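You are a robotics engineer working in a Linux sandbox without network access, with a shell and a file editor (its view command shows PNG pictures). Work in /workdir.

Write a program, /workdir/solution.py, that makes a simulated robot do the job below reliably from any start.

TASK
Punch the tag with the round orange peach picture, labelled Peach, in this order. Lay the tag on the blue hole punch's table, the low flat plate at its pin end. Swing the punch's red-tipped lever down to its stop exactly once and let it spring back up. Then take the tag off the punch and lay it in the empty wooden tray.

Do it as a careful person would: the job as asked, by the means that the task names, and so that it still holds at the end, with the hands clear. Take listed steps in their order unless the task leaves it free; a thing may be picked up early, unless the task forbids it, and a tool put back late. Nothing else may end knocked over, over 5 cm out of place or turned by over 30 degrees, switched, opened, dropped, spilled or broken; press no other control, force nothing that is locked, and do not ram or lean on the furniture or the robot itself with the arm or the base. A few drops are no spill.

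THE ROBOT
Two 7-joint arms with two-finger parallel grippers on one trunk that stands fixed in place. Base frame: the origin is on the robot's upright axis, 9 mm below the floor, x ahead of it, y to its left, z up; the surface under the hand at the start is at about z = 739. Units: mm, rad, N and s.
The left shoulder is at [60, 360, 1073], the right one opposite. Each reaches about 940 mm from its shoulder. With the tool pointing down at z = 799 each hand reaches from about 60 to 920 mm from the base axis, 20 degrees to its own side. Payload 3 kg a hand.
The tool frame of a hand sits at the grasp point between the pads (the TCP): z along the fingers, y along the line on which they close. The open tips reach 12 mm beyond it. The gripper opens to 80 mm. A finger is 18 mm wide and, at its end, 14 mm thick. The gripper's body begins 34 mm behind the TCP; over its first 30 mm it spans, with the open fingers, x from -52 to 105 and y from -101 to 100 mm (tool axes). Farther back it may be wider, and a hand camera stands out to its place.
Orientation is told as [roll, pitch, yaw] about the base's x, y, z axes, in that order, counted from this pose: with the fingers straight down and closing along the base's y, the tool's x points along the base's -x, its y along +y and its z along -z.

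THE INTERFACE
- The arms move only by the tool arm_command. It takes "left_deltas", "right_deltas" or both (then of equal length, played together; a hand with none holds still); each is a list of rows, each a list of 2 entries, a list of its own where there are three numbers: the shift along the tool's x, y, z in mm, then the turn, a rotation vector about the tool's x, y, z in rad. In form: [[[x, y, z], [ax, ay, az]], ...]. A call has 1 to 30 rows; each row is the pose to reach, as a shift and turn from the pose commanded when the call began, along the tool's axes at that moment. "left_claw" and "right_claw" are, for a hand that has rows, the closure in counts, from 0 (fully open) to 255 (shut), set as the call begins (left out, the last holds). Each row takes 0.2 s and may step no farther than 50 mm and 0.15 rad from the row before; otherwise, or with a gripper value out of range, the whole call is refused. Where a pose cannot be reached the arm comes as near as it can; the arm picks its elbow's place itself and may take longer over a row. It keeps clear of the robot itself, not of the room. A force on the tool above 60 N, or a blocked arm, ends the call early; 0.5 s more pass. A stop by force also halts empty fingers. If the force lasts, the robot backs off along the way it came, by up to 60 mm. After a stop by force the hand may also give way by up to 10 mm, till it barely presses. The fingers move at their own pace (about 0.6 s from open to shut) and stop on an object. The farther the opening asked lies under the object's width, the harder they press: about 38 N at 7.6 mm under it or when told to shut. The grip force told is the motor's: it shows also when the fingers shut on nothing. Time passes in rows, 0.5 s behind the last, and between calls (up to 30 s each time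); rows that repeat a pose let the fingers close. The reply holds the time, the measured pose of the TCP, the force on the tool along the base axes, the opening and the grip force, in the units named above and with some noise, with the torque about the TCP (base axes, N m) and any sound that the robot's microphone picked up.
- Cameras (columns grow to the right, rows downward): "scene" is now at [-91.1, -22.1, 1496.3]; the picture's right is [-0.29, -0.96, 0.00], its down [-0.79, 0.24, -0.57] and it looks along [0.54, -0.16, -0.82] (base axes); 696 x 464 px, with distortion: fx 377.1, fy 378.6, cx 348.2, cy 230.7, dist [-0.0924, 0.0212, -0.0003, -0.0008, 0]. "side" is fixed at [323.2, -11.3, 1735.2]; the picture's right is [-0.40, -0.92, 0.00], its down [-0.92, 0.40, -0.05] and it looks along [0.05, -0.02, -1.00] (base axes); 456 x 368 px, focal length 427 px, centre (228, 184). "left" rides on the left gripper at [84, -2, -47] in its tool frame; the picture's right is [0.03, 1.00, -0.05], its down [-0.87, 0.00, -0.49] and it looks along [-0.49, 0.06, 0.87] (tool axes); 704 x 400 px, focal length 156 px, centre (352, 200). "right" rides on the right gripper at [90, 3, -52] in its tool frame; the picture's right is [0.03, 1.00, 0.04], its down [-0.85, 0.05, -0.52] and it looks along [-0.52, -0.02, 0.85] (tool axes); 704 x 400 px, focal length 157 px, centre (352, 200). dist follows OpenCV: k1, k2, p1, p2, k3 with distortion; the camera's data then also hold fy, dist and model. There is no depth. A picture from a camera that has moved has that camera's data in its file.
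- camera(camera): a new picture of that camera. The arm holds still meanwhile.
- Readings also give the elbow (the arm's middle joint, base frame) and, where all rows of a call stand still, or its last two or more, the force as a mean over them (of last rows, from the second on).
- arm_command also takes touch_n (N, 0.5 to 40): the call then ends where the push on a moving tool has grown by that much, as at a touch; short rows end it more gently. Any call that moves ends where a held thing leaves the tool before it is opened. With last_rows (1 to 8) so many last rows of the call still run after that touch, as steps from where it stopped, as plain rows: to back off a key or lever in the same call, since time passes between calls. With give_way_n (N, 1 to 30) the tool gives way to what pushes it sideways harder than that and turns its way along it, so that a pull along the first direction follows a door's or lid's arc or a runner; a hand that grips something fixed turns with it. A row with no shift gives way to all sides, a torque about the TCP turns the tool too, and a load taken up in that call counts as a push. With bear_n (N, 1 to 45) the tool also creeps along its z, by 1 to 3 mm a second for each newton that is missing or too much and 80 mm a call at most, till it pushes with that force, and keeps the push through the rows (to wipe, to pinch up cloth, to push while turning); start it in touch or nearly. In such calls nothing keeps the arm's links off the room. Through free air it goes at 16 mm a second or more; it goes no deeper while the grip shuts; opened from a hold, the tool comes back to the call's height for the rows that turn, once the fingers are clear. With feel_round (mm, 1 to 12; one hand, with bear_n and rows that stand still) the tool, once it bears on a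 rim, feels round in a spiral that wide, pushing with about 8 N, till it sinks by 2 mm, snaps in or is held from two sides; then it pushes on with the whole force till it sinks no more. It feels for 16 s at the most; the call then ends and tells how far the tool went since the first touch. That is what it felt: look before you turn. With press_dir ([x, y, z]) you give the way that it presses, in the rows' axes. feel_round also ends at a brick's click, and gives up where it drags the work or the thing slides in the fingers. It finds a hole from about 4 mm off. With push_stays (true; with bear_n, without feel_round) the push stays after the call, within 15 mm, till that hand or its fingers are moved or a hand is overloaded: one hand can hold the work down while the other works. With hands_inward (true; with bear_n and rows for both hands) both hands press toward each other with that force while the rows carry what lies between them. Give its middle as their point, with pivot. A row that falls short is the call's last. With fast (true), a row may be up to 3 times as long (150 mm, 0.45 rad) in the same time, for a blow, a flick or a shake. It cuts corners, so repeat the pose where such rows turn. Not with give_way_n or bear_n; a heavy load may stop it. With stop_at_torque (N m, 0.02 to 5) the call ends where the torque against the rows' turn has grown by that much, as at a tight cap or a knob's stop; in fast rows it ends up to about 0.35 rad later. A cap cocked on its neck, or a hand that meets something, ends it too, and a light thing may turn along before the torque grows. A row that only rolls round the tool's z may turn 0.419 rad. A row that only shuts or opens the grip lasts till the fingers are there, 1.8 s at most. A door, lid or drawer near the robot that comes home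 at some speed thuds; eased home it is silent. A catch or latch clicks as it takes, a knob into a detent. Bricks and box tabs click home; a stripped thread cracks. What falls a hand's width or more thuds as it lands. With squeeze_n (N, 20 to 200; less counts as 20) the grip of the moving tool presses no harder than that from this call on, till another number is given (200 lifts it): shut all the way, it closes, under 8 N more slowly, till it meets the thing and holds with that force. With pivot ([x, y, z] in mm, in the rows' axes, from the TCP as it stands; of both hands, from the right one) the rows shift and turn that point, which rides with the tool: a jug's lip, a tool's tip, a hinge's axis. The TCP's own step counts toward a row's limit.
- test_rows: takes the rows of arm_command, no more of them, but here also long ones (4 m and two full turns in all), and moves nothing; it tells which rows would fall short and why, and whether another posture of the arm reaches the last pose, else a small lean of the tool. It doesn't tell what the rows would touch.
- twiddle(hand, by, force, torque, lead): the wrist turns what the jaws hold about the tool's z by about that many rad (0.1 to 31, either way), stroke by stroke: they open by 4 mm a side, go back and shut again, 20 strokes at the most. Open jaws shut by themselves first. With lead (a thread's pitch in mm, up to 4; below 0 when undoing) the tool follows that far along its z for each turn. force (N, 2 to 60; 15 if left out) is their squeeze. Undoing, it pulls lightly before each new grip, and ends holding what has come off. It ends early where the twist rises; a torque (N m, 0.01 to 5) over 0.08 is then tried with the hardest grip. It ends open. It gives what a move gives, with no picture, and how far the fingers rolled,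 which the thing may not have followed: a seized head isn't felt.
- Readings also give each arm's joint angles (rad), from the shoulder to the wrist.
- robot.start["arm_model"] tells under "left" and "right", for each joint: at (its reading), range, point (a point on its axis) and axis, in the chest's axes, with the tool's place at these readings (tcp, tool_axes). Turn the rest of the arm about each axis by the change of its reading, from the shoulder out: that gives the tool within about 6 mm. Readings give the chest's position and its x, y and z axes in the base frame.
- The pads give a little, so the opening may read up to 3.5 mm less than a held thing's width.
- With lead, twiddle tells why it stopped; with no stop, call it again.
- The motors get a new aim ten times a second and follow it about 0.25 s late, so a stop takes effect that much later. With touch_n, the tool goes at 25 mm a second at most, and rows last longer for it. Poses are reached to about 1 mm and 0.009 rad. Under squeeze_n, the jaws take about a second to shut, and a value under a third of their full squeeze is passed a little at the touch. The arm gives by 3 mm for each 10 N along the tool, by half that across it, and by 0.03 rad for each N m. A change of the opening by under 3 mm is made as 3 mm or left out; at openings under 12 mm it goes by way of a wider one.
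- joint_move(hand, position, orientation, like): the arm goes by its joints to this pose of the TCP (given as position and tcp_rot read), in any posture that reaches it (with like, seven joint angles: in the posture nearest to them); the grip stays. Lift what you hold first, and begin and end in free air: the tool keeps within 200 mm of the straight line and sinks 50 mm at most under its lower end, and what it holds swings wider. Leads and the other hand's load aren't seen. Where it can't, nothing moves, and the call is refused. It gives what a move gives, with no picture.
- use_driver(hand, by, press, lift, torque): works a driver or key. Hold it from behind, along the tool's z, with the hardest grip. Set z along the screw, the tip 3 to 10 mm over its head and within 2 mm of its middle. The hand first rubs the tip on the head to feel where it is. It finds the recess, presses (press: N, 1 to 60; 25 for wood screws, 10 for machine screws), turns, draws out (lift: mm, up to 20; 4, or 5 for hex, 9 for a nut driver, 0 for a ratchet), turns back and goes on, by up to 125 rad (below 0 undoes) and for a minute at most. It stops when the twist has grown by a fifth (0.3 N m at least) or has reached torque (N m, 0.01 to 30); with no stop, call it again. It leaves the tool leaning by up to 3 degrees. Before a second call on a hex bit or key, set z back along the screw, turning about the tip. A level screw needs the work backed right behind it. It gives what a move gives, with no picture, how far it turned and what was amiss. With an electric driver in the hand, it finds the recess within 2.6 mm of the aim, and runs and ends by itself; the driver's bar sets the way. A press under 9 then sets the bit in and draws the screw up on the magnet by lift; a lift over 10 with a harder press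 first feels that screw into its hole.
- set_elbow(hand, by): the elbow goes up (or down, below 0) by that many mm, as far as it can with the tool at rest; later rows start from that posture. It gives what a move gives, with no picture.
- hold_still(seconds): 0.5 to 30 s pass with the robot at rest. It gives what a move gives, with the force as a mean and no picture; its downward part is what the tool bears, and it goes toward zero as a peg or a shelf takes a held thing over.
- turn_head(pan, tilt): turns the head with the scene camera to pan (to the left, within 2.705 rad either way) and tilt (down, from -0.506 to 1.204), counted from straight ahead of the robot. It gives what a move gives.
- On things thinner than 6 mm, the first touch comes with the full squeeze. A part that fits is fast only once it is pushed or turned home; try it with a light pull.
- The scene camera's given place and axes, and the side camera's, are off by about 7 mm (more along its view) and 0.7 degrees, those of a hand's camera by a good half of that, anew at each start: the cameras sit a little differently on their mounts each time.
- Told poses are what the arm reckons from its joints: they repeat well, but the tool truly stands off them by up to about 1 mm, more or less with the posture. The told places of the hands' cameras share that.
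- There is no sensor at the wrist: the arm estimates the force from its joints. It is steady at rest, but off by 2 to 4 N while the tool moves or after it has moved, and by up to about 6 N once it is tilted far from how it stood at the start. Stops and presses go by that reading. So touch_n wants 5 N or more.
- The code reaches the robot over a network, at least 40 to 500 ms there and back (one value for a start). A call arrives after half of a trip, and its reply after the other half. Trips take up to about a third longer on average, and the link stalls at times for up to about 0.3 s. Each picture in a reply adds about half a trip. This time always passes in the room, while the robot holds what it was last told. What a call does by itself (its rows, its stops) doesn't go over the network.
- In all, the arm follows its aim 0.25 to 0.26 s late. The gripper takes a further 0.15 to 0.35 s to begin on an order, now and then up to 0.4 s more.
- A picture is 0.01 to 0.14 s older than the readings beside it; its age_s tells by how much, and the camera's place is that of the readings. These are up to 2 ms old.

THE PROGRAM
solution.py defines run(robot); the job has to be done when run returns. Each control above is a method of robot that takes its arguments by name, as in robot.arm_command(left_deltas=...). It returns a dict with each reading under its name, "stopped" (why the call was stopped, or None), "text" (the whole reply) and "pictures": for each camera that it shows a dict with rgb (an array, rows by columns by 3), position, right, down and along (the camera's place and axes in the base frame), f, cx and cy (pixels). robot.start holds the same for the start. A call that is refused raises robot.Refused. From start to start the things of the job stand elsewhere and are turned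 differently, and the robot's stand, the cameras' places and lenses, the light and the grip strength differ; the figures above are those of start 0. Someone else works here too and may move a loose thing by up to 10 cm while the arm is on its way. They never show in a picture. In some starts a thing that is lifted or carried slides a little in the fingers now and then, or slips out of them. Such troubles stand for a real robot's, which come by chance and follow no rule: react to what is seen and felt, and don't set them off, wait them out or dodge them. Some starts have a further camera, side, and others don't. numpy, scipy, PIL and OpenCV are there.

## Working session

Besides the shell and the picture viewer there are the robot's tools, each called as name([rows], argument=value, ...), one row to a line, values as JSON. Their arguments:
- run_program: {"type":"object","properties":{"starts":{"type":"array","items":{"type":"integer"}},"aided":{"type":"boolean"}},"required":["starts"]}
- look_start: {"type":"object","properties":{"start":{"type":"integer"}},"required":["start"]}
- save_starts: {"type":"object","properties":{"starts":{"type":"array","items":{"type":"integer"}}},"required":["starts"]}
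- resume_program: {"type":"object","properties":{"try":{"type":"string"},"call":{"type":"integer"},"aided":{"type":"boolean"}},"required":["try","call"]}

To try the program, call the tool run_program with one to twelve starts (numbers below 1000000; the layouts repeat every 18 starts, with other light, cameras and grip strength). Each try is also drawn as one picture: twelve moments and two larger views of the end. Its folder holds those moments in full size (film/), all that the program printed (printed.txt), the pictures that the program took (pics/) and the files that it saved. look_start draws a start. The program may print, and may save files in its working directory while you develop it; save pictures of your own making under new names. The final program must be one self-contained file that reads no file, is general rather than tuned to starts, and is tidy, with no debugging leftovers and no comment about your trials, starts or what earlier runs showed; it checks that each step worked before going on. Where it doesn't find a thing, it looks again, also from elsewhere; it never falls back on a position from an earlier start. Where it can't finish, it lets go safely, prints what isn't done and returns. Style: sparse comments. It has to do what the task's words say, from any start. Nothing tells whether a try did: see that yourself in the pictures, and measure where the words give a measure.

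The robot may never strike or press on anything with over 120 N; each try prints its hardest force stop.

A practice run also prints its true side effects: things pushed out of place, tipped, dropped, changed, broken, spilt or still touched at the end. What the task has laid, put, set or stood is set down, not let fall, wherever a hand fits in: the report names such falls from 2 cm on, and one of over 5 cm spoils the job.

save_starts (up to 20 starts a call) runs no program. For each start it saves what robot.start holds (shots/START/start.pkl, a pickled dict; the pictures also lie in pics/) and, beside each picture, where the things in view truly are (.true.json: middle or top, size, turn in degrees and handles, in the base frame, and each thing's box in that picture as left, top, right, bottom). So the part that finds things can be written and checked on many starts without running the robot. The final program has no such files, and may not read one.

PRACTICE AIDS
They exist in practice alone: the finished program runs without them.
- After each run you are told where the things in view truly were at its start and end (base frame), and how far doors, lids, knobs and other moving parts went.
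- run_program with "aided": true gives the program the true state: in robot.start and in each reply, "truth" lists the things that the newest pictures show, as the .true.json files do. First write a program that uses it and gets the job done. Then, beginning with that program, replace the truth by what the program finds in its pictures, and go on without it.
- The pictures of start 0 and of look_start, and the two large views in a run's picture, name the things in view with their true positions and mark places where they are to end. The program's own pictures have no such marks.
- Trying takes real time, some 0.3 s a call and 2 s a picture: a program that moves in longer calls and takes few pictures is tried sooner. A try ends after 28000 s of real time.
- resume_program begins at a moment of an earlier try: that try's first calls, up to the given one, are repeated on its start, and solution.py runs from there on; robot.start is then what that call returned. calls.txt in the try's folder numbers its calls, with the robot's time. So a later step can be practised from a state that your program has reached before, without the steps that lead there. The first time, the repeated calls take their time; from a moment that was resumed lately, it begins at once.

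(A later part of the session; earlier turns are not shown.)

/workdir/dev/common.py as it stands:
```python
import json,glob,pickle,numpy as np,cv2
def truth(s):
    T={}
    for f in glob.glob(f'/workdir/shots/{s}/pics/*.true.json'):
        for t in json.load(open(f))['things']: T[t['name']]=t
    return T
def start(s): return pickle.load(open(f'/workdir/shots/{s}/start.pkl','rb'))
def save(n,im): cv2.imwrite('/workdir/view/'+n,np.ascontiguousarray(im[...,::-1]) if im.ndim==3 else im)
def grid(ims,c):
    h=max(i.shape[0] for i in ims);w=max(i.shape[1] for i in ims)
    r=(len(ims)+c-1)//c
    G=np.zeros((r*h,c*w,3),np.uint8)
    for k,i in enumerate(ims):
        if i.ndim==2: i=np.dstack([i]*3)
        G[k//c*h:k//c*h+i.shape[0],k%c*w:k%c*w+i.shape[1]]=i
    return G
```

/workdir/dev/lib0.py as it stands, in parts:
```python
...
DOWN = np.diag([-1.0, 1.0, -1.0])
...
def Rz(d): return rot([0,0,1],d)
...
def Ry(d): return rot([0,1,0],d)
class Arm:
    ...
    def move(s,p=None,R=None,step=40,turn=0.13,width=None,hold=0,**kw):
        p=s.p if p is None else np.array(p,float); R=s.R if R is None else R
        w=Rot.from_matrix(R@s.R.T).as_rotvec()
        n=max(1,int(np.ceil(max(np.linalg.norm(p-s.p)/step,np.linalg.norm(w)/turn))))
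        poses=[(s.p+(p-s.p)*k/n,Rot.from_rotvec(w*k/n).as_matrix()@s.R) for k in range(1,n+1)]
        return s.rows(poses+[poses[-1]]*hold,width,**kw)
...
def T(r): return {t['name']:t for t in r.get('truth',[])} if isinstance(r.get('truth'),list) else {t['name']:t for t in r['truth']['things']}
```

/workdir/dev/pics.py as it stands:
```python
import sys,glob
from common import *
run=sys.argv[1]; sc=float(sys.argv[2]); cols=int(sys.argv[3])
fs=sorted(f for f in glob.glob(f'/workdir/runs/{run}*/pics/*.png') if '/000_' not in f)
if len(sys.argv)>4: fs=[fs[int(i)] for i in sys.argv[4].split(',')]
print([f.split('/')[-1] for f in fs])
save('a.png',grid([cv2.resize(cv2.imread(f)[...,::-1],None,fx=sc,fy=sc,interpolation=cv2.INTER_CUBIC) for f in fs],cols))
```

run_program(starts=[0], aided=true)

```text
start 0: the program ran to its end; ended at 79 s after 46 calls; force stops 0; side effects: none; picture: runs/003_start0/film.png
truly, at the start (base frame, mm): peach tag middle [574.0, 231.0, 760.0], its own corners [[524.0, 262.0, 760.0], [522.0, 202.0, 760.0], [624.0, 199.0, 760.0], [626.0, 259.0, 760.0]], 100% lying open; tag punch's table top [523.0, 70.0, 751.0], turned -96.0 degrees; tag punch lever middle [611.0, 60.0, 804.0], turned to -0.0 degrees (shut 0.0, open 21.0); wooden tag tray middle [462.0, -288.0, 748.0], turned -5.0 degrees; thread tension dial middle [673.0, -453.0, 971.0], turned to 90.0 degrees (shut 0.0, open 180.0); bobbin cover middle [655.0, -398.0, 815.0], slid to 0.0 (shut 0.0, open 35.0); presser foot middle [726.0, -405.0, 852.0], slid to 6.0 (shut 0.0, open 9.0); brown thread bobbin middle [673.0, -400.0, 806.0], turned -96.0 degrees; cream ribbon reel middle [574.0, 231.0, 749.0], turned -96.0 degrees; feed dog middle [711.0,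 -404.0, 814.0], slid to -0.0 (shut -1.0, open 3.0); accessory drawer middle [710.0, -339.0, 778.0], slid to 0.0 (shut 0.0, open 55.0); stitch width dial middle [657.0, -534.0, 941.0], turned to 96.0 degrees (shut 0.0, open 120.0); muslin strip middle [718.0, 185.0, 740.0], its own corners [[665.0, 222.0, 740.0], [657.0, 175.0, 739.0], [771.0, 149.0, 739.0], [780.0, 196.0, 740.0]], 100% lying open; tag punch middle [589.0, 63.0, 766.0], turned -96.0 degrees; journal page middle [750.0, 330.0, 739.0], its own corners [[681.0, 385.0, 739.0], [676.0, 283.0, 739.0], [820.0, 276.0, 739.0], [825.0, 378.0, 739.0]], 100% lying open; stitch length dial middle [642.0, -574.0, 941.0], turned to 60.0 degrees (shut 0.0, open 90.0)
truly, at the end (base frame, mm): peach tag middle [574.0, 231.0, 760.0], its own corners [[524.0, 262.0, 760.0], [522.0, 202.0, 760.0], [624.0, 199.0, 760.0], [626.0, 259.0, 760.0]], 100% lying open; tag punch's table top [523.0, 70.0, 751.0], turned -96.0 degrees; tag punch lever middle [611.0, 60.0, 804.0], turned to -0.0 degrees (shut 0.0, open 21.0); wooden tag tray middle [462.0, -288.0, 748.0], turned -5.0 degrees; tag punch middle [589.0, 63.0, 766.0], turned -96.0 degrees; plum tag middle [693.0, -87.0, 739.0], its own corners [[647.0, -49.0, 739.0], [638.0, -109.0, 739.0], [739.0, -124.0, 739.0], [748.0, -65.0, 739.0]], 100% lying open; lemon tag middle [697.0, -6.0, 739.0], its own corners [[646.0, 24.0, 739.0], [646.0, -36.0, 739.0], [748.0, -36.0, 739.0], [748.0, 25.0, 739.0]], 100% lying open; apple tag middle [709.0, 74.0, 739.0], its own corners [[662.0, 111.0, 740.0], [654.0, 51.0, 739.0], [756.0, 37.0, 739.0], [764.0, 97.0, 739.0]], 100% lying open; cream ribbon reel middle [574.0, 231.0, 749.0], turned -96.0 degrees; accessory drawer middle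 [710.0, -339.0, 778.0], slid to 0.0 (shut 0.0, open 55.0); muslin strip middle [718.0, 185.0, 740.0], its own corners [[665.0, 222.0, 740.0], [657.0, 175.0, 739.0], [771.0, 149.0, 739.0], [780.0, 196.0, 740.0]], 100% lying open; brown backing card middle [822.0, -78.0, 739.0], its own corners [[772.0, -36.0, 739.0], [761.0, -103.0, 739.0], [872.0, -120.0, 739.0], [882.0, -53.0, 739.0]], 100% lying open; bobbin cover middle [655.0, -398.0, 815.0], slid to 0.0 (shut 0.0, open 35.0); journal page middle [750.0, 330.0, 739.0], its own corners [[681.0, 385.0, 739.0], [676.0, 283.0, 739.0], [820.0, 276.0, 739.0], [825.0, 378.0, 739.0]], 100% lying open; beige backing card middle [831.0, 9.0, 739.0], its own corners [[777.0, 47.0, 739.0], [773.0, -21.0, 739.0], [884.0, -29.0, 739.0], [889.0, 39.0, 739.0]], 100% lying open; feed dog middle [711.0, -404.0, 814.0], slid to -0.0 (shut -1.0, open 3.0)
truly, parts that move: tag punch lever turns from 0 (shut) to 21 (open) degrees: -0 at the start, -0 to -0 on the way, -0 at the end; thread tension dial turns from 0 (shut) to 180 (open) degrees: 90 at the start, 90 to 90 on the way, 90 at the end; bobbin cover slides from 0 (shut) to 35 (open) mm: 0 at the start, 0 to 0 on the way, 0 at the end; presser foot slides from 0 (shut) to 9 (open) mm: 6 at the start, 6 to 6 on the way, 6 at the end; feed dog slides from -1 (shut) to 3 (open) mm: -0 at the start, -0 to -0 on the way, -0 at the end; accessory drawer slides from 0 (shut) to 55 (open) mm: 0 at the start, 0 to 0 on the way, 0 at the end; stitch width dial turns from 0 (shut) to 120 (open) degrees: 96 at the start, 96 to 96 on the way, 96 at the end; stitch length dial turns from 0 (shut) to 90 (open) degrees: 60 at the start, 60 to 60 on the way, 60 at the end
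on tag', 'centre': [697.0, -6.0, 739.0], 'corners': [[748.0, -36.0, 739.0], [748.0, 25.0, 739.0], [646.0, 24.0, 739.0], [646.0, -36.0, 739.0]], 'top_z': 740.0, 'own_corners': [[646.0, 24.0, 739.0], [646.0, -36.0, 739.0], [748.0, -36.0, 739.0], [748.0, 25.0, 739.0]], 'lies_open': 1.0}, {'name': 'apple tag', 'centre': [709.0, 74.0, 739.0], 'corners': [[764.0, 97.0, 739.0], [662.0, 111.0, 740.0], [654.0, 51.0, 739.0], [756.0, 37.0, 739.0]], 'top_z': 740.0, 'own_corners': [[662.0, 111.0, 740.0], [654.0, 51.0, 739.0], [756.0, 37.0, 739.0], [764.0, 97.0, 739.0]], 'lies_open': 1.0}, {'name': 'cream ribbon reel', 'centre': [574.0, 231.0, 749.0], 'size': [64.0, 64.0, 20.0], 'yaw': -96.0, 'tilt': 0, 'foot_top_z': [739.0, 759.0]}, {'name': 'accessory drawer', 'centre': [710.0, -339.0, 778.0], 'handles': [[714.0, -299.0, 788.0]], 'moves': 'slides', 'axis': [0.1, 0.99, 0.0], 'now': 0.0, 'shut_open': [0.0, 55.0]}, {'name': 'muslin strip', 'centre': [718.0, 185.0, 740.0], 'corners': [[780.0, 196.0, 740.0], [665.0, 222.0, 740.0], [657.0, 175.0, 739.0], [771.0, 149.0, 739.0]], 'top_z': 740.0, 'own_corners': [[665.0, 222.0, 740.0], [657.0, 175.0, 739.0], [771.0, 149.0, 739.0], [780.0, 196.0, 740.0]], 'lies_open': 1.0}, {'name': 'brown backing card', 'centre': [822.0, -78.0, 739.0], 'corners': [[882.0, -53.0, 739.0], [772.0, -36.0, 739.0], [761.0, -103.0, 739.0], [872.0, -120.0, 739.0]], 'top_z': 739.0, 'own_corners': [[772.0, -36.0, 739.0], [761.0, -103.0, 739.0], [872.0, -120.0, 739.0], [882.0, -53.0, 739.0]], 'lies_open': 1.0}, {'name': 'bobbin cover', 'centre': [655.0, -398.0, 815.0], 'handles': [[630.0, -395.0, 813.0]], 'moves': 'slides', 'axis': [-0.99, 0.1, 0.0], 'now': 0.0, 'shut_open': [0.0, 35.0]}, {'name': 'brown thread bobbin', 'centre': [673.0, -400.0, 806.0], 'size': [20.0, 20.0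, 11.0], 'yaw': -96.0, 'tilt': 0, 'foot_top_z': [801.0, 812.0]}, {'name': 'journal page', 'centre': [750.0, 330.0, 739.0], 'corners': [[820.0, 276.0, 739.0], [825.0, 378.0, 739.0], [681.0, 385.0, 739.0], [676.0, 283.0, 739.0]], 'top_z': 739.0, 'own_corners': [[681.0, 385.0, 739.0], [676.0, 283.0, 739.0], [820.0, 276.0, 739.0], [825.0, 378.0, 739.0]], 'lies_open': 1.0}, {'name': 'beige backing card', 'centre': [831.0, 9.0, 739.0], 'corners': [[884.0, -29.0, 739.0], [889.0, 39.0, 739.0], [777.0, 47.0, 739.0], [773.0, -21.0, 739.0]], 'top_z': 739.0, 'own_corners': [[777.0, 47.0, 739.0], [773.0, -21.0, 739.0], [884.0, -29.0, 739.0], [889.0, 39.0, 739.0]], 'lies_open': 1.0}], 'pictures': {}}
```

```bash
cd /workdir; cut -c1-700 runs/003_start0/printed.txt | awk '!s[$0]++'
```

```text
STOP stopped in row 11 (right hand): the force on the tool changed by as much as was asked; the commanded pose now lies on the row's line, as far along as the tool got
80 0 pred 12.0 got 13.3 tilt 0.0 [-1.4 -0.7  0.5] [-0.04, -0.15, -0.02] [0.339, 0.572, 0.143, 2.243, -0.236, 0.34, -0.888]
80 15 pred 25.6 got 26.8 tilt 15.0 [ 1.3 -1.4 -0.9] [0.01, 0.0, 0.05] [0.696, 0.539, -0.223, 2.36, -0.524, 0.03, -0.531]
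STOP stopped in row 10 (right hand): the force on the tool changed by as much as was asked; the commanded pose now lies on the row's line, as far along as the tool got
80 30 pred 37.4 got 38.3 tilt 29.9 [-0.8  0.4  1.5] [0.03, 0.25, 0.07] [1.328, 0.744, -0.817, 2.438, -0.553, -0.309, -0.234]
80 40 pred 43.9 got 44.9 tilt 40.0 [-0.3  0.1  0.2] [0.22, 0.17, 0.0] [1.571, 0.962, -0.97, 2.491, -0.344, -0.489, -0.195]
STOP stopped in row 9 (right hand): the force on the tool changed by as much as was asked; the commanded pose now lies on the row's line, as far along as the tool got
80 45 pred 47.4 got 47.2 tilt 45.1 [ 0.5 -0.1  1.1] [0.26, 0.27, 0.15] [1.658, 1.066, -1.0, 2.506, -0.22, -0.536, -0.176]
STOP stopped in row 20 (right hand): the force on the tool changed by as much as was asked; the commanded pose now lies on the row's line, as far along as the tool got
80 50 pred 55.5 got 49.8 tilt 49.8 [-1.   1.6 -0.3] [0.18, 0.04, -0.12] [1.723, 1.152, -1.002, 2.524, -0.091, -0.572, -0.182]
STOP stopped in row 8 (right hand): the force on the tool changed by as much as was asked; the commanded pose now lies on the row's line, as far along as the tool got
0 0 pred 12.0 got 13.4 tilt 0.4 [ 0.5 -1.6  0.7] [0.03, 0.21, 0.03] [0.333, 0.571, 0.147, 2.248, -0.262, 0.333, -0.864]
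0 20 pred 16.1 got 17.0 tilt 19.8 [-0.7 -0.3  1.3] [0.07, 0.02, 0.09] [0.915, 0.616, -0.442, 2.367, -0.599, -0.106, -0.38]
STOP stopped in row 14 (right hand): the force on the tool changed by as much as was asked; the commanded pose now lies on the row's line, as far along as the tool got
0 30 pred 21.1 got 17.8 tilt 30.2 [ 0.8 -1.7  0.7] [0.23, 0.26, 0.26] [1.312, 0.815, -0.784, 2.417, -0.489, -0.356, -0.253]
STOP stopped in row 17 (right hand): the force on the tool changed by as much as was asked; the commanded pose now lies on the row's line, as far along as the tool got
0 45 pred 47.4 got 40.9 tilt 44.7 [1.7 0.3 2. ] [0.02, 0.47, -0.11] [1.635, 1.065, -0.97, 2.499, -0.194, -0.543, -0.206]
0 60 pred 70.5 got 65.3 tilt 55.7 [-2.1  0.2  0.3] [0.29, 0.09, 0.08] [1.862, 1.3, -1.089, 2.555, -0.103, -0.576, -0.01]
{'stopped': None, 'text': 'right hand would fall short: row 1, 2 (row 1: joint 1, 4 at its end (1 is at the shoulder); short by 105.0 mm and 0.0 rad; another posture of the arm reaches the last pose)', 'right hand would fall short': 'row 1, 2 (row 1: joint 1, 4 at its end (1 is at the shoulder); short by 105.0 mm and 0.0 rad; another posture of the arm reaches the last pose)', 'truth': [{'name': 'peach tag', 'centre': [574.0, 231.0, 760.0], 'corners': [[624.0, 199.0, 760.0], [626.0, 259.0, 760.0], [524.0, 262.0, 760.0], [522.0, 202.0, 760.0]], 'top_z': 760.0, 'own_corners': [[524.0, 262.0, 760.0], [522.0, 202.0, 760.0], [624.0, 199.0, 760.0], [626.0, 259.0, 760.0]], 'lies_open': 1.0}, {'name
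```

```bash
cd /workdir/dev; cat >> lib0.py <<'E'
def tilt(head,th,sgn=1): return Rz(head)@Ry(-th)@Rz(90*sgn)@DOWN
import builtins
def print(*a):
    with open('log.txt','a') as f: builtins.print(*a,file=f)
np.set_printoptions(suppress=True,linewidth=200)
class Plane:
    def __init__(s,arm,o,head): s.arm,s.o,s.head,s.F=arm,np.array(o,float),head,Rz(head)
    def tcp(s,x,z,th,w,y=0,d=0):
        a=np.radians(th);t=np.array([np.sin(a),0,-np.cos(a)]);n=np.array([np.cos(a),0,np.sin(a)])
        return s.o+s.F@(np.array([x,y,z])-(12-d)*t+w/2*n)
    def go(s,x,z,th,w,y=0,d=0,tag='',**kw):
        r=s.arm.move(s.tcp(x,z,th,w,y,d),tilt(s.head,th),width=w,**kw); s.log(f'{tag} {x:.0f} {z:.0f} th{th:.0f} w{w:.0f}'); return r
    def log(s,t):
        tr=T(s.arm.last); c=tr.get('peach tag')
        print(t,'| err',(s.arm.mp-s.arm.p).round(1),'w',s.arm.width,'F',s.arm.force,'|',None if c is None else ((np.array(c['own_corners']+[c['centre']])-s.o)@s.F).round().astype(int).tolist())
E
cat > e3.py <<'E'
def run(robot):
    t=T(robot.start); L=Arm(robot,'left'); R=Arm(robot,'right')
    c=np.array(t['peach tag']['own_corners']);near=(c[0]+c[1])/2;far=(c[2]+c[3])/2;h=np.degrees(np.arctan2(*(far-near)[1::-1]))
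    z0=t['wooden tag tray']['foot_top_z'][0]; H=near[2]-z0
    P=Plane(R,[*near[:2],z0],h)
    L.move(P.o+P.F@[60,220,250],P.F@Rz(-90)@DOWN)
    R.move(P.tcp(-30,150,45,80),tilt(h,45))
    L.move(P.o+P.F@[30,75,40],P.F@Rz(-90)@Ry(-25)@DOWN)
    def pic(): robot.camera(camera='right')
    P.go(-15,25,45,80); P.go(-15,12.5,45,80,step=10); pic()
    P.go(9,12.5,45,80,step=4); pic()
    d=(H-12.5)*1.414
    for k,w in enumerate((70,60,50,40,30,20,12)):
        z=4*(k+1); x=83-np.sqrt(83**2-z*z)+1
        P.go(x,H+z,45+k*0.8,w,d=d,step=3)
        if k in(2,6): pic()
    P.go(x,H+z,50,0,d=d,hold=3); pic(); robot.camera(camera='left')
    P.go(x,H+z+30,50,0,d=d,step=10); pic()
    P.go(x,H+z+70,50,0,d=d,step=10); pic(); robot.camera(camera='left')
E
cat lib0.py e3.py > ../solution.py
```

```text
(no output)
```

run_program(starts=[0], aided=true)

```text
start 0: the program ran to its end; ended at 33 s after 25 calls; force stops 0; side effects: none; picture: runs/004_start0/film.png
truly, at the start (base frame, mm): peach tag middle [574.0, 231.0, 760.0], its own corners [[524.0, 262.0, 760.0], [522.0, 202.0, 760.0], [624.0, 199.0, 760.0], [626.0, 259.0, 760.0]], 100% lying open; tag punch's table top [523.0, 70.0, 751.0], turned -96.0 degrees; tag punch lever middle [611.0, 60.0, 804.0], turned to -0.0 degrees (shut 0.0, open 21.0); wooden tag tray middle [462.0, -288.0, 748.0], turned -5.0 degrees; thread tension dial middle [673.0, -453.0, 971.0], turned to 90.0 degrees (shut 0.0, open 180.0); bobbin cover middle [655.0, -398.0, 815.0], slid to 0.0 (shut 0.0, open 35.0); presser foot middle [726.0, -405.0, 852.0], slid to 6.0 (shut 0.0, open 9.0); brown thread bobbin middle [673.0, -400.0, 806.0], turned -96.0 degrees; cream ribbon reel middle [574.0, 231.0, 749.0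], turned -96.0 degrees; feed dog middle [711.0, -404.0, 814.0], slid to -0.0 (shut -1.0, open 3.0); accessory drawer middle [710.0, -339.0, 778.0], slid to 0.0 (shut 0.0, open 55.0); stitch width dial middle [657.0, -534.0, 941.0], turned to 96.0 degrees (shut 0.0, open 120.0); muslin strip middle [718.0, 185.0, 740.0], its own corners [[665.0, 222.0, 740.0], [657.0, 175.0, 739.0], [771.0, 149.0, 739.0], [780.0, 196.0, 740.0]], 100% lying open; tag punch middle [589.0, 63.0, 766.0], turned -96.0 degrees; journal page middle [750.0, 330.0, 739.0], its own corners [[681.0, 385.0, 739.0], [676.0, 283.0, 739.0], [820.0, 276.0, 739.0], [825.0, 378.0, 739.0]], 100% lying open; stitch length dial middle [642.0, -574.0, 941.0], turned to 60.0 degrees (shut 0.0, open 90.0)
truly, at the end (base frame, mm): peach tag middle [587.0, 231.0, 760.0], its own corners [[536.0, 262.0, 760.0], [535.0, 202.0, 760.0], [637.0, 199.0, 759.0], [639.0, 260.0, 759.0]], 100% lying open; tag punch's table top [523.0, 70.0, 751.0], turned -96.0 degrees; tag punch lever middle [611.0, 60.0, 804.0], turned to -0.0 degrees (shut 0.0, open 21.0); wooden tag tray middle [462.0, -288.0, 748.0], turned -5.0 degrees; cream ribbon reel middle [574.0, 231.0, 749.0], turned -96.0 degrees; journal page middle [750.0, 330.0, 739.0], its own corners [[681.0, 385.0, 739.0], [676.0, 283.0, 739.0], [820.0, 276.0, 739.0], [825.0, 378.0, 739.0]], 100% lying open; muslin strip middle [718.0, 185.0, 740.0], its own corners [[665.0, 222.0, 740.0], [657.0, 175.0, 739.0], [771.0, 149.0, 739.0], [780.0, 196.0, 740.0]], 100% lying open; tag punch middle [589.0, 63.0, 766.0], turned -96.0 degrees; apple tag middle [709.0, 74.0, 739.0], its own corners [[662.0, 111.0, 740.0], [654.0, 51.0, 739.0], [756.0, 37.0, 739.0], [764.0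, 97.0, 739.0]], 100% lying open; lemon tag middle [697.0, -6.0, 739.0], its own corners [[646.0, 24.0, 739.0], [646.0, -36.0, 739.0], [748.0, -36.0, 739.0], [748.0, 25.0, 739.0]], 100% lying open; pear picture middle [850.0, 174.0, 739.0], its own corners [[807.0, 211.0, 739.0], [797.0, 153.0, 739.0], [893.0, 137.0, 739.0], [903.0, 194.0, 739.0]], 100% lying open; cherry picture middle [842.0, 96.0, 739.0], its own corners [[794.0, 126.0, 739.0], [793.0, 67.0, 739.0], [891.0, 66.0, 739.0], [891.0, 125.0, 739.0]], 100% lying open; plum tag middle [693.0, -87.0, 739.0], its own corners [[647.0, -49.0, 739.0], [638.0, -109.0, 739.0], [739.0, -124.0, 739.0], [748.0, -65.0, 739.0]], 100% lying open; beige backing card middle [831.0, 9.0, 739.0], its own corners [[777.0, 47.0, 739.0], [773.0, -21.0, 739.0], [884.0, -29.0, 739.0], [889.0, 39.0, 739.0]], 100% lying open; brown backing card middle [822.0, -78.0, 739.0], its own corners [[772.0, -36.0, 739.0], [761.0, -103.0, 739.0], [872.0, -120.0, 739.0], [882.0, -53.0, 739.0]], 100% lying open
truly, parts that move: tag punch lever turns from 0 (shut) to 21 (open) degrees: -0 at the start, -0 to -0 on the way, -0 at the end; thread tension dial turns from 0 (shut) to 180 (open) degrees: 90 at the start, 90 to 90 on the way, 90 at the end; bobbin cover slides from 0 (shut) to 35 (open) mm: 0 at the start, 0 to 0 on the way, 0 at the end; presser foot slides from 0 (shut) to 9 (open) mm: 6 at the start, 6 to 6 on the way, 6 at the end; feed dog slides from -1 (shut) to 3 (open) mm: -0 at the start, -0 to -0 on the way, -0 at the end; accessory drawer slides from 0 (shut) to 55 (open) mm: 0 at the start, 0 to 0 on the way, 0 at the end; stitch width dial turns from 0 (shut) to 120 (open) degrees: 96 at the start, 96 to 96 on the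 way, 96 at the end; stitch length dial turns from 0 (shut) to 90 (open) degrees: 60 at the start, 60 to 60 on the way, 60 at the end
```

```bash
cd /workdir/dev; cat ../runs/004*/log.txt; python3 pics.py 004 0.9 3
```

```text
 -15 25 th45 w80 | err [0.6 0.2 0.2] w 80.0 F [ 0.6  0.4 -0.2] | [[0, 30, 21], [0, -30, 21], [102, -30, 21], [102, 30, 21], [51, 0, 21]]
 -15 12 th45 w80 | err [0.3 0.2 0.2] w 80.0 F [-1.  -1.2  0.2] | [[0, 30, 21], [0, -30, 21], [102, -30, 21], [102, 30, 21], [51, 0, 21]]
 9 12 th45 w80 | err [0.7 0.  0.1] w 80.0 F [0.4 0.6 0.3] | [[2, 30, 21], [2, -30, 21], [104, -30, 21], [104, 31, 21], [53, 1, 21]]
 1 25 th45 w70 | err [ 0.7  0.3 -0.2] w 70.1 F [ 0.8 -0.2  0.4] | [[6, 31, 21], [6, -30, 21], [108, -30, 21], [108, 30, 21], [57, 1, 21]]
 1 29 th46 w60 | err [ 0.3 -0.1 -0.2] w 60.2 F [0.7 0.  1. ] | [[9, 30, 21], [10, -30, 22], [112, -30, 20], [111, 31, 20], [60, 1, 21]]
 2 33 th47 w50 | err [0.2 0.6 0.3] w 49.9 F [ 1.   1.4 -0.5] | [[12, 30, 21], [13, -30, 21], [115, -30, 20], [115, 31, 20], [64, 1, 21]]
 3 37 th47 w40 | err [0.3 0.3 0.8] w 40.0 F [ 0.3  0.2 -1.4] | [[12, 30, 21], [13, -30, 21], [115, -30, 20], [115, 31, 20], [64, 1, 21]]
 3 41 th48 w30 | err [ 0.4 -0.2  0.1] w 30.1 F [ 0.3 -0.2 -0.5] | [[12, 30, 21], [13, -30, 21], [115, -30, 20], [115, 31, 20], [64, 1, 21]]
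 5 45 th49 w20 | err [0.5 0.1 0.4] w 19.8 F [0.1 0.5 1.3] | [[12, 30, 21], [13, -30, 21], [115, -30, 20], [115, 31, 20], [64, 1, 21]]
 6 49 th50 w12 | err [0.1 0.7 0.3] w 12.2 F [-0.9 -0.5  1.2] | [[12, 30, 21], [13, -30, 21], [115, -30, 20], [115, 31, 20], [64, 1, 21]]
 6 49 th50 w0 | err [0.9 0.4 1.6] w 0.0 F [1.5 0.  5. ] | [[12, 30, 21], [13, -30, 21], [115, -30, 20], [115, 31, 20], [64, 1, 21]]
 6 79 th50 w0 | err [-0.1  0.1 -0.6] w 0.0 F [-0.1  0.5 -1.5] | [[12, 30, 21], [13, -30, 21], [115, -30, 20], [115, 31, 20], [64, 1, 21]]
 6 119 th50 w0 | err [ 0.1 -0.1 -0.4] w 0.0 F [ 0.   0.8 -0.7] | [[12, 30, 21], [13, -30, 21], [115, -30, 20], [115, 31, 20], [64, 1, 21]]
['008_right.png', '010_right.png', '015_right.png', '021_right.png', '023_right.png', '025_left.png', '027_right.png', '029_right.png', '030_left.png']
```

View /workdir/view/a.png

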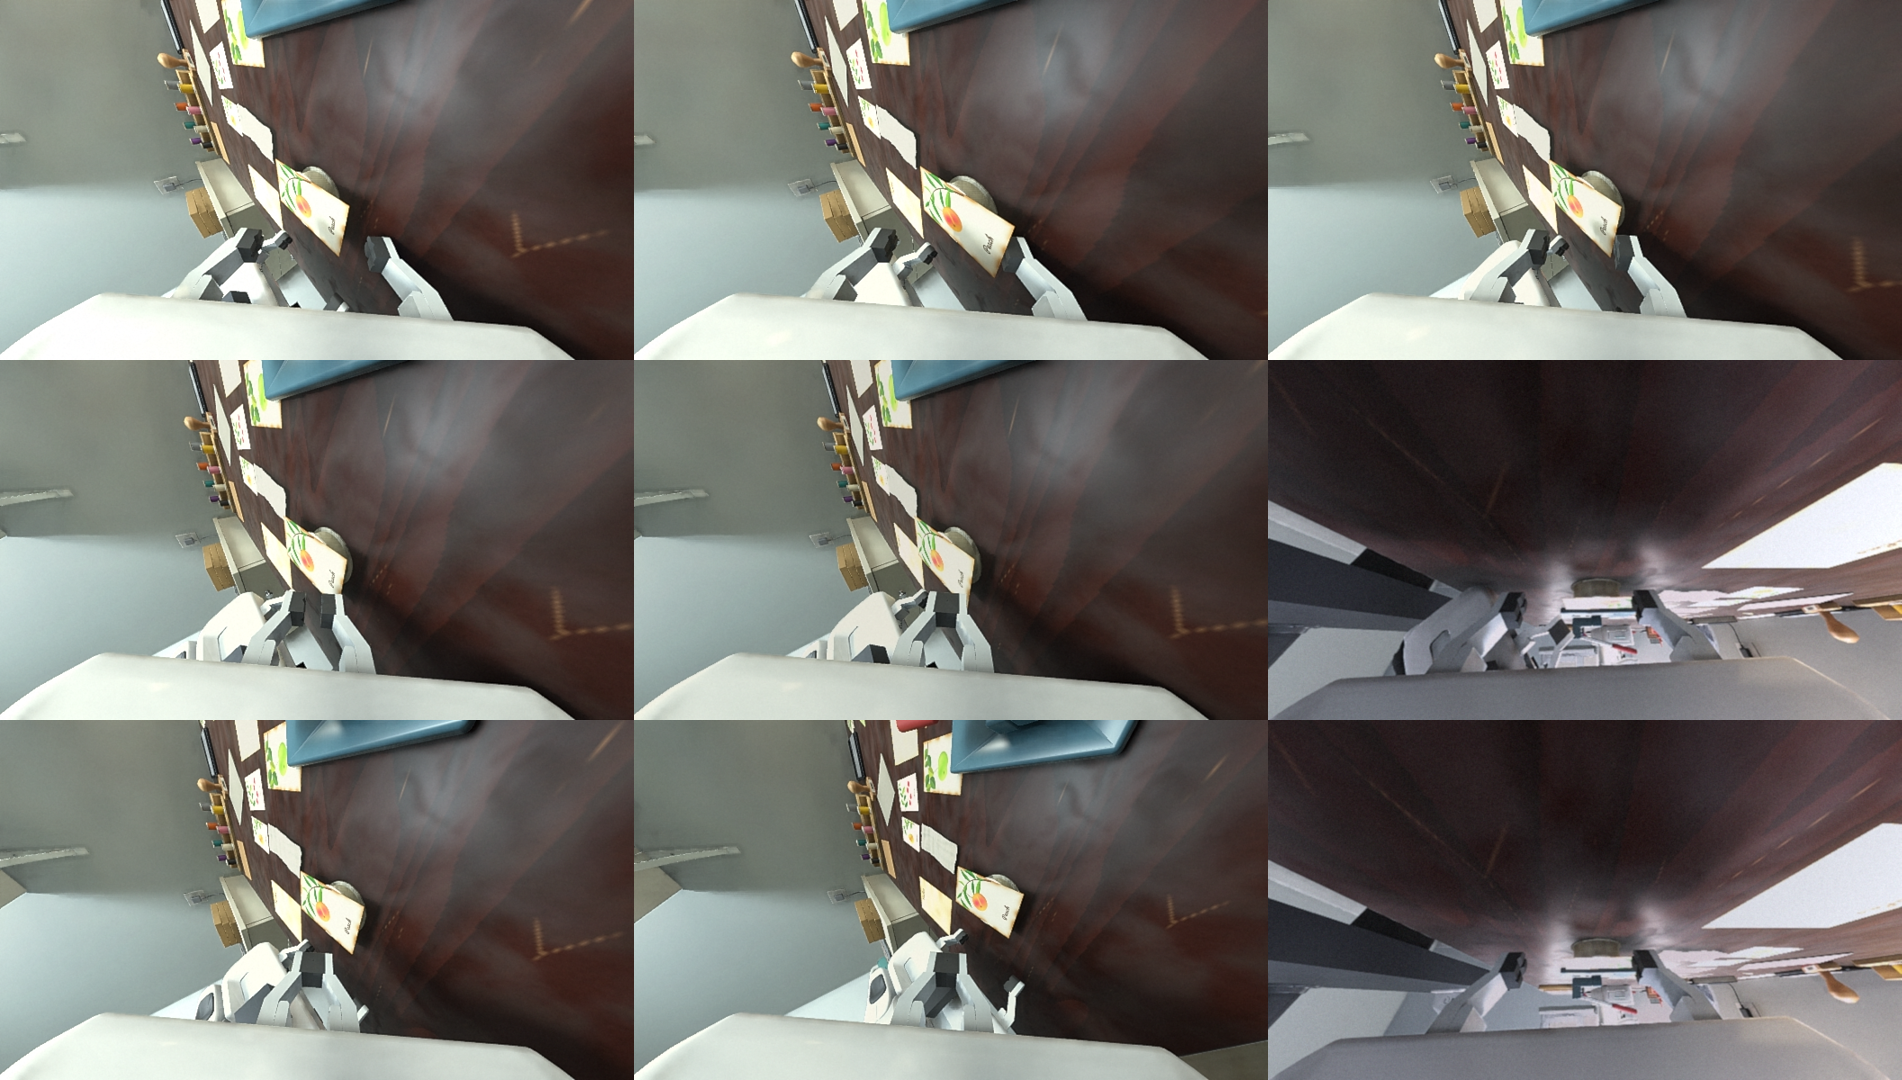

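```bash
cd /workdir/dev; cat > e4.py <<'E'
def run(robot):
    t=T(robot.start); L=Arm(robot,'left'); R=Arm(robot,'right')
    c=np.array(t['peach tag']['own_corners']);near=(c[0]+c[1])/2;far=(c[2]+c[3])/2;h=np.degrees(np.arctan2(*(far-near)[1::-1]))
    z0=t['wooden tag tray']['foot_top_z'][0]; H=near[2]-z0
    P=Plane(R,[*near[:2],z0],h)
    L.move(P.o+P.F@[60,220,250],P.F@Rz(-90)@DOWN)
    R.move(P.tcp(-30,150,48,80),tilt(h,48))
    def pic(): robot.camera(camera='right')
    P.go(-15,25,48,80); P.go(-15,12.5,48,80,step=10); pic()
    P.go(8,12.5,48,80,step=4); pic()
    for k in range(1,11):
        z=3*k; x=83-np.sqrt(83**2-z*z)+8+0.1*z
        P.go(x,12.5+z,48,80,step=3)
        if k in(2,10):
            pic(); P.go(x,12.5+z,48,80,hold=10)
    R.move(width=0,hold=5); P.log('closed'); pic()
    R.move(R.p+[0,0,40],step=10); P.log('up'); pic()
E
cat lib0.py e4.py > ../solution.py
cat > crop.py <<'E'
import sys,glob
from common import *
run=sys.argv[1]; sc=float(sys.argv[2]); cols=int(sys.argv[3]); x0,x1,y0,y1=map(int,sys.argv[4].split(','))
fs=sorted(f for f in glob.glob(f'/workdir/runs/{run}*/pics/*.png') if '/000_' not in f)
if len(sys.argv)>5: fs=[fs[int(i)] for i in sys.argv[5].split(',')]
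print([f.split('/')[-1] for f in fs])
save('a.png',grid([cv2.resize((255*(cv2.imread(f)[y0:y1,x0:x1,::-1][::-1,::-1]/255.)**0.7).astype(np.uint8),None,fx=sc,fy=sc,interpolation=cv2.INTER_CUBIC) for f in fs],cols))
E
```

```text
(no output)
```

run_program(starts=[0], aided=true)

```text
start 0: the program ran to its end; ended at 36 s after 25 calls; force stops 0; side effects: none; picture: runs/005_start0/film.png
truly, at the start (base frame, mm): peach tag middle [574.0, 231.0, 760.0], its own corners [[524.0, 262.0, 760.0], [522.0, 202.0, 760.0], [624.0, 199.0, 760.0], [626.0, 259.0, 760.0]], 100% lying open; tag punch's table top [523.0, 70.0, 751.0], turned -96.0 degrees; tag punch lever middle [611.0, 60.0, 804.0], turned to -0.0 degrees (shut 0.0, open 21.0); wooden tag tray middle [462.0, -288.0, 748.0], turned -5.0 degrees; thread tension dial middle [673.0, -453.0, 971.0], turned to 90.0 degrees (shut 0.0, open 180.0); bobbin cover middle [655.0, -398.0, 815.0], slid to 0.0 (shut 0.0, open 35.0); presser foot middle [726.0, -405.0, 852.0], slid to 6.0 (shut 0.0, open 9.0); brown thread bobbin middle [673.0, -400.0, 806.0], turned -96.0 degrees; cream ribbon reel middle [574.0, 231.0, 749.0], turned -96.0 degrees; feed dog middle [711.0, -404.0, 814.0], slid to -0.0 (shut -1.0, open 3.0); accessory drawer middle [710.0, -339.0, 778.0], slid to 0.0 (shut 0.0, open 55.0); stitch width dial middle [657.0, -534.0, 941.0], turned to 96.0 degrees (shut 0.0, open 120.0); muslin strip middle [718.0, 185.0, 740.0], its own corners [[665.0, 222.0, 740.0], [657.0, 175.0, 739.0], [771.0, 149.0, 739.0], [780.0, 196.0, 740.0]], 100% lying open; tag punch middle [589.0, 63.0, 766.0], turned -96.0 degrees; journal page middle [750.0, 330.0, 739.0], its own corners [[681.0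, 385.0, 739.0], [676.0, 283.0, 739.0], [820.0, 276.0, 739.0], [825.0, 378.0, 739.0]], 100% lying open; stitch length dial middle [642.0, -574.0, 941.0], turned to 60.0 degrees (shut 0.0, open 90.0)
truly, at the end (base frame, mm): peach tag middle [589.0, 230.0, 760.0], its own corners [[538.0, 262.0, 760.0], [537.0, 201.0, 760.0], [639.0, 199.0, 759.0], [641.0, 259.0, 759.0]], 100% lying open; tag punch's table top [523.0, 70.0, 751.0], turned -96.0 degrees; tag punch lever middle [611.0, 60.0, 804.0], turned to -0.0 degrees (shut 0.0, open 21.0); wooden tag tray middle [462.0, -288.0, 748.0], turned -5.0 degrees; cream ribbon reel middle [574.0, 231.0, 749.0], turned -96.0 degrees; tag punch middle [589.0, 63.0, 766.0], turned -96.0 degrees; muslin strip middle [718.0, 185.0, 740.0], its own corners [[665.0, 222.0, 740.0], [657.0, 175.0, 739.0], [771.0, 149.0, 739.0], [780.0, 196.0, 740.0]], 100% lying open; journal page middle [750.0, 330.0, 739.0], its own corners [[681.0, 385.0, 739.0], [676.0, 283.0, 739.0], [820.0, 276.0, 739.0], [825.0, 378.0, 739.0]], 100% lying open; apple tag middle [709.0, 74.0, 739.0], its own corners [[662.0, 111.0, 740.0], [654.0, 51.0, 739.0], [756.0, 37.0, 739.0], [764.0, 97.0, 739.0]], 100% lying open; lemon tag middle [697.0, -6.0, 739.0], its own corners [[646.0, 24.0, 739.0], [646.0, -36.0, 739.0], [748.0, -36.0, 739.0], [748.0, 25.0, 739.0]], 100% lying open; pear picture middle [850.0, 174.0, 739.0], its own corners [[807.0, 211.0, 739.0], [797.0, 153.0, 739.0], [893.0, 137.0, 739.0], [903.0, 194.0, 739.0]], 100% lying open; cherry picture middle [842.0, 96.0, 739.0], its own corners [[794.0, 126.0, 739.0], [793.0, 67.0, 739.0], [891.0, 66.0, 739.0], [891.0, 125.0, 739.0]], 100% lying open; plum tag middle [693.0, -87.0, 739.0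], its own corners [[647.0, -49.0, 739.0], [638.0, -109.0, 739.0], [739.0, -124.0, 739.0], [748.0, -65.0, 739.0]], 100% lying open; beige backing card middle [831.0, 9.0, 739.0], its own corners [[777.0, 47.0, 739.0], [773.0, -21.0, 739.0], [884.0, -29.0, 739.0], [889.0, 39.0, 739.0]], 100% lying open; brown backing card middle [822.0, -78.0, 739.0], its own corners [[772.0, -36.0, 739.0], [761.0, -103.0, 739.0], [872.0, -120.0, 739.0], [882.0, -53.0, 739.0]], 100% lying open
truly, parts that move: tag punch lever turns from 0 (shut) to 21 (open) degrees: -0 at the start, -0 to -0 on the way, -0 at the end; thread tension dial turns from 0 (shut) to 180 (open) degrees: 90 at the start, 90 to 90 on the way, 90 at the end; bobbin cover slides from 0 (shut) to 35 (open) mm: 0 at the start, 0 to 0 on the way, 0 at the end; presser foot slides from 0 (shut) to 9 (open) mm: 6 at the start, 6 to 6 on the way, 6 at the end; feed dog slides from -1 (shut) to 3 (open) mm: -0 at the start, -0 to -0 on the way, -0 at the end; accessory drawer slides from 0 (shut) to 55 (open) mm: 0 at the start, 0 to 0 on the way, 0 at the end; stitch width dial turns from 0 (shut) to 120 (open) degrees: 96 at the start, 96 to 96 on the way, 96 at the end; stitch length dial turns from 0 (shut) to 90 (open) degrees: 60 at the start, 60 to 60 on the way, 60 at the end
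```

```bash
cd /workdir/dev; cat ../runs/005*/log.txt; python3 crop.py 005 2 3 260,500,150,330
```

```text
 -15 25 th48 w80 | err [0.4 0.2 0.1] w 80.0 F [ 1.2 -0.2  1.5] | [[0, 30, 21], [0, -30, 21], [102, -30, 21], [102, 30, 21], [51, 0, 21]]
 -15 12 th48 w80 | err [ 0.1 -0.   0.4] w 80.0 F [ 0.6 -0.5  2.5] | [[0, 30, 21], [0, -30, 21], [102, -30, 21], [102, 30, 21], [51, 0, 21]]
 8 12 th48 w80 | err [0.2 0.3 0.2] w 80.0 F [0.3 0.4 0.1] | [[0, 30, 21], [0, -30, 21], [102, -30, 21], [102, 30, 21], [51, 0, 21]]
 8 16 th48 w80 | err [ 1.  -0.2 -0.3] w 80.0 F [ 1.6  0.2 -0.6] | [[1, 30, 22], [1, -30, 23], [103, -30, 20], [103, 30, 20], [52, 1, 21]]
 9 18 th48 w80 | err [ 0.2 -0.   0.2] w 80.0 F [1.2 0.9 0.6] | [[1, 30, 26], [1, -30, 26], [103, -30, 19], [103, 30, 19], [52, 1, 22]]
 9 18 th48 w80 | err [ 0.1 -0.   0.2] w 80.0 F [1.2 0.9 0.7] | [[1, 30, 26], [1, -30, 26], [103, -30, 19], [103, 30, 19], [52, 1, 22]]
 9 22 th48 w80 | err [ 0.6 -0.4 -0.2] w 80.0 F [ 1.4  1.2 -0.2] | [[2, 30, 28], [3, -31, 28], [104, -30, 19], [104, 30, 19], [53, 0, 23]]
 10 24 th48 w80 | err [0.1 0.3 0.6] w 80.0 F [ 0.3  0.4 -0.1] | [[3, 30, 31], [3, -30, 32], [104, -30, 18], [104, 30, 18], [53, 1, 25]]
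 11 28 th48 w80 | err [ 0.1 -0.2  0.2] w 80.0 F [0.3 0.3 0.3] | [[4, 30, 34], [4, -30, 34], [105, -30, 17], [105, 30, 17], [55, 0, 25]]
 12 30 th48 w80 | err [ 0.5 -0.4 -0.3] w 80.0 F [ 0.1  0.9 -0.1] | [[5, 30, 36], [6, -31, 36], [106, -30, 16], [105, 30, 16], [56, 0, 26]]
 13 34 th48 w80 | err [ 0.7 -0.2 -0.7] w 80.0 F [-0.2  1.6  1.6] | [[7, 30, 39], [8, -31, 39], [107, -30, 15], [107, 30, 15], [57, 0, 27]]
 14 36 th48 w80 | err [ 0.5  0.5 -0.1] w 80.0 F [-1.   1.5  1.7] | [[9, 30, 41], [9, -30, 42], [107, -30, 14], [107, 30, 13], [58, 1, 28]]
 15 40 th48 w80 | err [ 0.4 -0.2  0.4] w 80.0 F [-0.1  0.8  1.9] | [[14, 30, 21], [15, -31, 21], [117, -30, 20], [117, 30, 20], [66, 0, 21]]
 17 42 th48 w80 | err [ 0.4  0.3 -0.1] w 80.0 F [-0.1  0.2  1.4] | [[14, 30, 21], [15, -31, 21], [117, -30, 20], [117, 30, 20], [66, 0, 21]]
 17 42 th48 w80 | err [ 0.4  0.3 -0.1] w 80.0 F [-0.1  0.3  1.3] | [[14, 30, 21], [15, -31, 21], [117, -30, 20], [117, 30, 20], [66, 0, 21]]
closed | err [ 0.4  0.3 -0.1] w 0.0 F [-0.1  0.3  1.4] | [[14, 30, 21], [15, -31, 21], [117, -30, 20], [117, 30, 20], [66, 0, 21]]
up | err [-0.4  0.2  0.3] w 0.0 F [-0.8  0.7  0.9] | [[14, 30, 21], [15, -31, 21], [117, -30, 20], [117, 30, 20], [66, 0, 21]]
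['006_right.png', '009_right.png', '012_right.png', '024_right.png', '028_right.png', '030_right.png']
```

View /workdir/view/a.png

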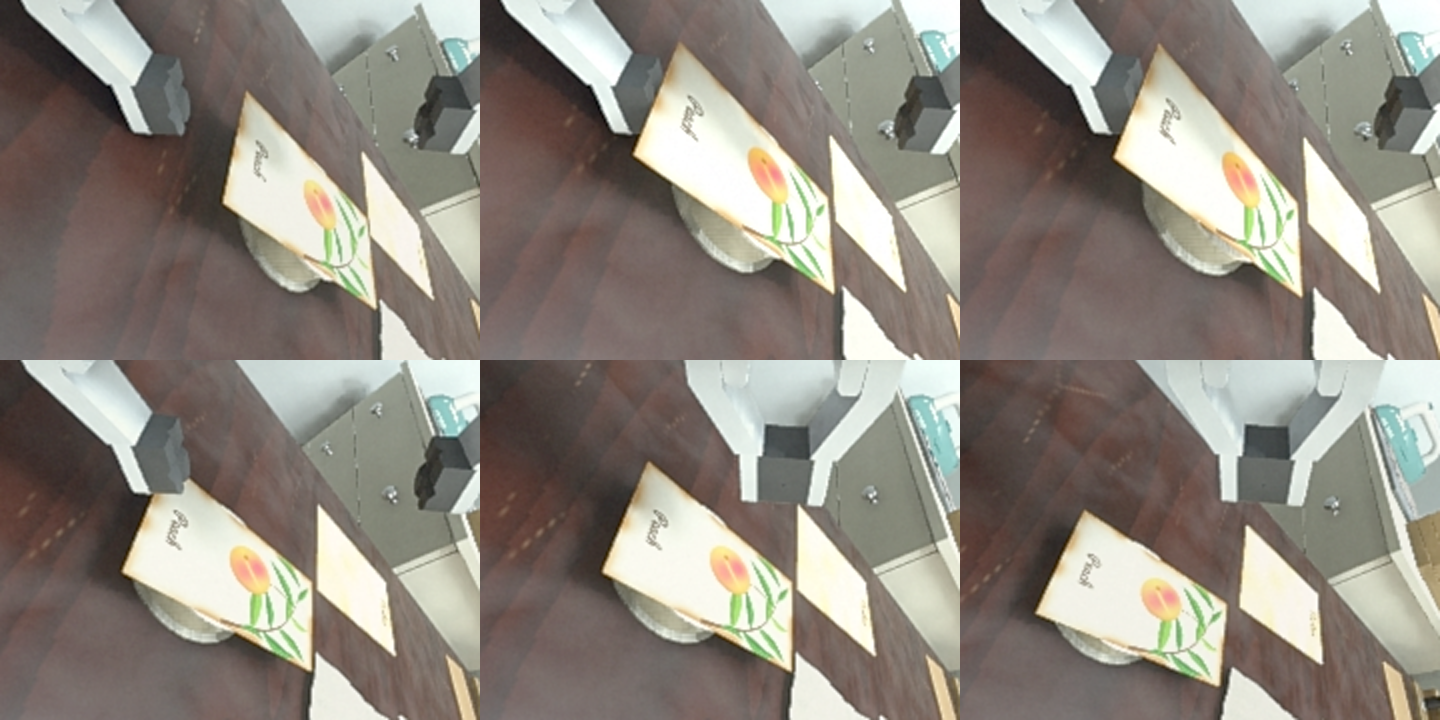

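```bash
cd /workdir/dev; cat > e5.py <<'E'
def run(robot):
    t=T(robot.start); L=Arm(robot,'left'); R=Arm(robot,'right')
    c=np.array(t['peach tag']['own_corners']);near=(c[0]+c[1])/2;far=(c[2]+c[3])/2;h=np.degrees(np.arctan2(*(far-near)[1::-1]))
    z0=t['wooden tag tray']['foot_top_z'][0]; H=near[2]-z0; Lt=np.linalg.norm(far-near); k=Lt/102
    P=Plane(R,[*near[:2],z0],h)
    L.move(P.o+P.F@[60,220,300],P.F@Rz(-90)@DOWN)
    R.move(P.tcp(-30,150,47,80),tilt(h,47))
    def pic(): robot.camera(camera='right')
    P.go(-15,25,47,80); P.go(-15,12,47,80,step=10)
    P.go((H-12)*1.07,12,47,80,step=4); pic()
    R.move(width=0,hold=5); P.log('closed'); pic()
    R.move(R.p+[0,0,50],step=10); P.log('up'); pic()
    c=np.array(T(R.last)['peach tag']['own_corners']); print('in tool',((c-R.mp)@R.mR).round(1).tolist())
    tb=t["tag punch's table"]; hp=tb['yaw']+90; top=np.array(tb['top'])
    stop=top+Rz(hp)@[tb['size'][1]/2,0,0]; Hp=top[2]-z0
    Q=Plane(R,[*stop[:2],z0],hp)
    Lf=Lt-10
    x0=-52*k
    Q.go(x0-Lf*.707-15,Hp+Lf*.707+15,45,0,step=25)
    Q.go(x0-Lf*.707,Hp+Lf*.707+3,45,0,step=10); pic()
    for f in (0.33,0.66,1):
        u=np.linspace(0,1,50); a=np.radians(45)*(1-f*(1-u**2))
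        Q.go(x0-Lf*np.cos(a).mean(),max(34.5,Hp+Lf*np.sin(a).mean()),45,0,step=5)
    pic()
    z=max(34.5,Hp+Lf*np.sin(a).mean());run=Lf*np.cos(a).mean()
    Q.go(-25-run,z,45,0,step=4); pic()
    Q.go(-3-run,z,45,0,step=4); pic()
    R.move(width=20,hold=2); Q.log('open')
    R.move(width=56,hold=2); Q.log('open'); pic()
    R.move(R.p+Q.F@[-20,0,0],step=5); Q.log('back'); pic()
E
cat lib0.py e5.py > ../solution.py
```

```text
(no output)
```

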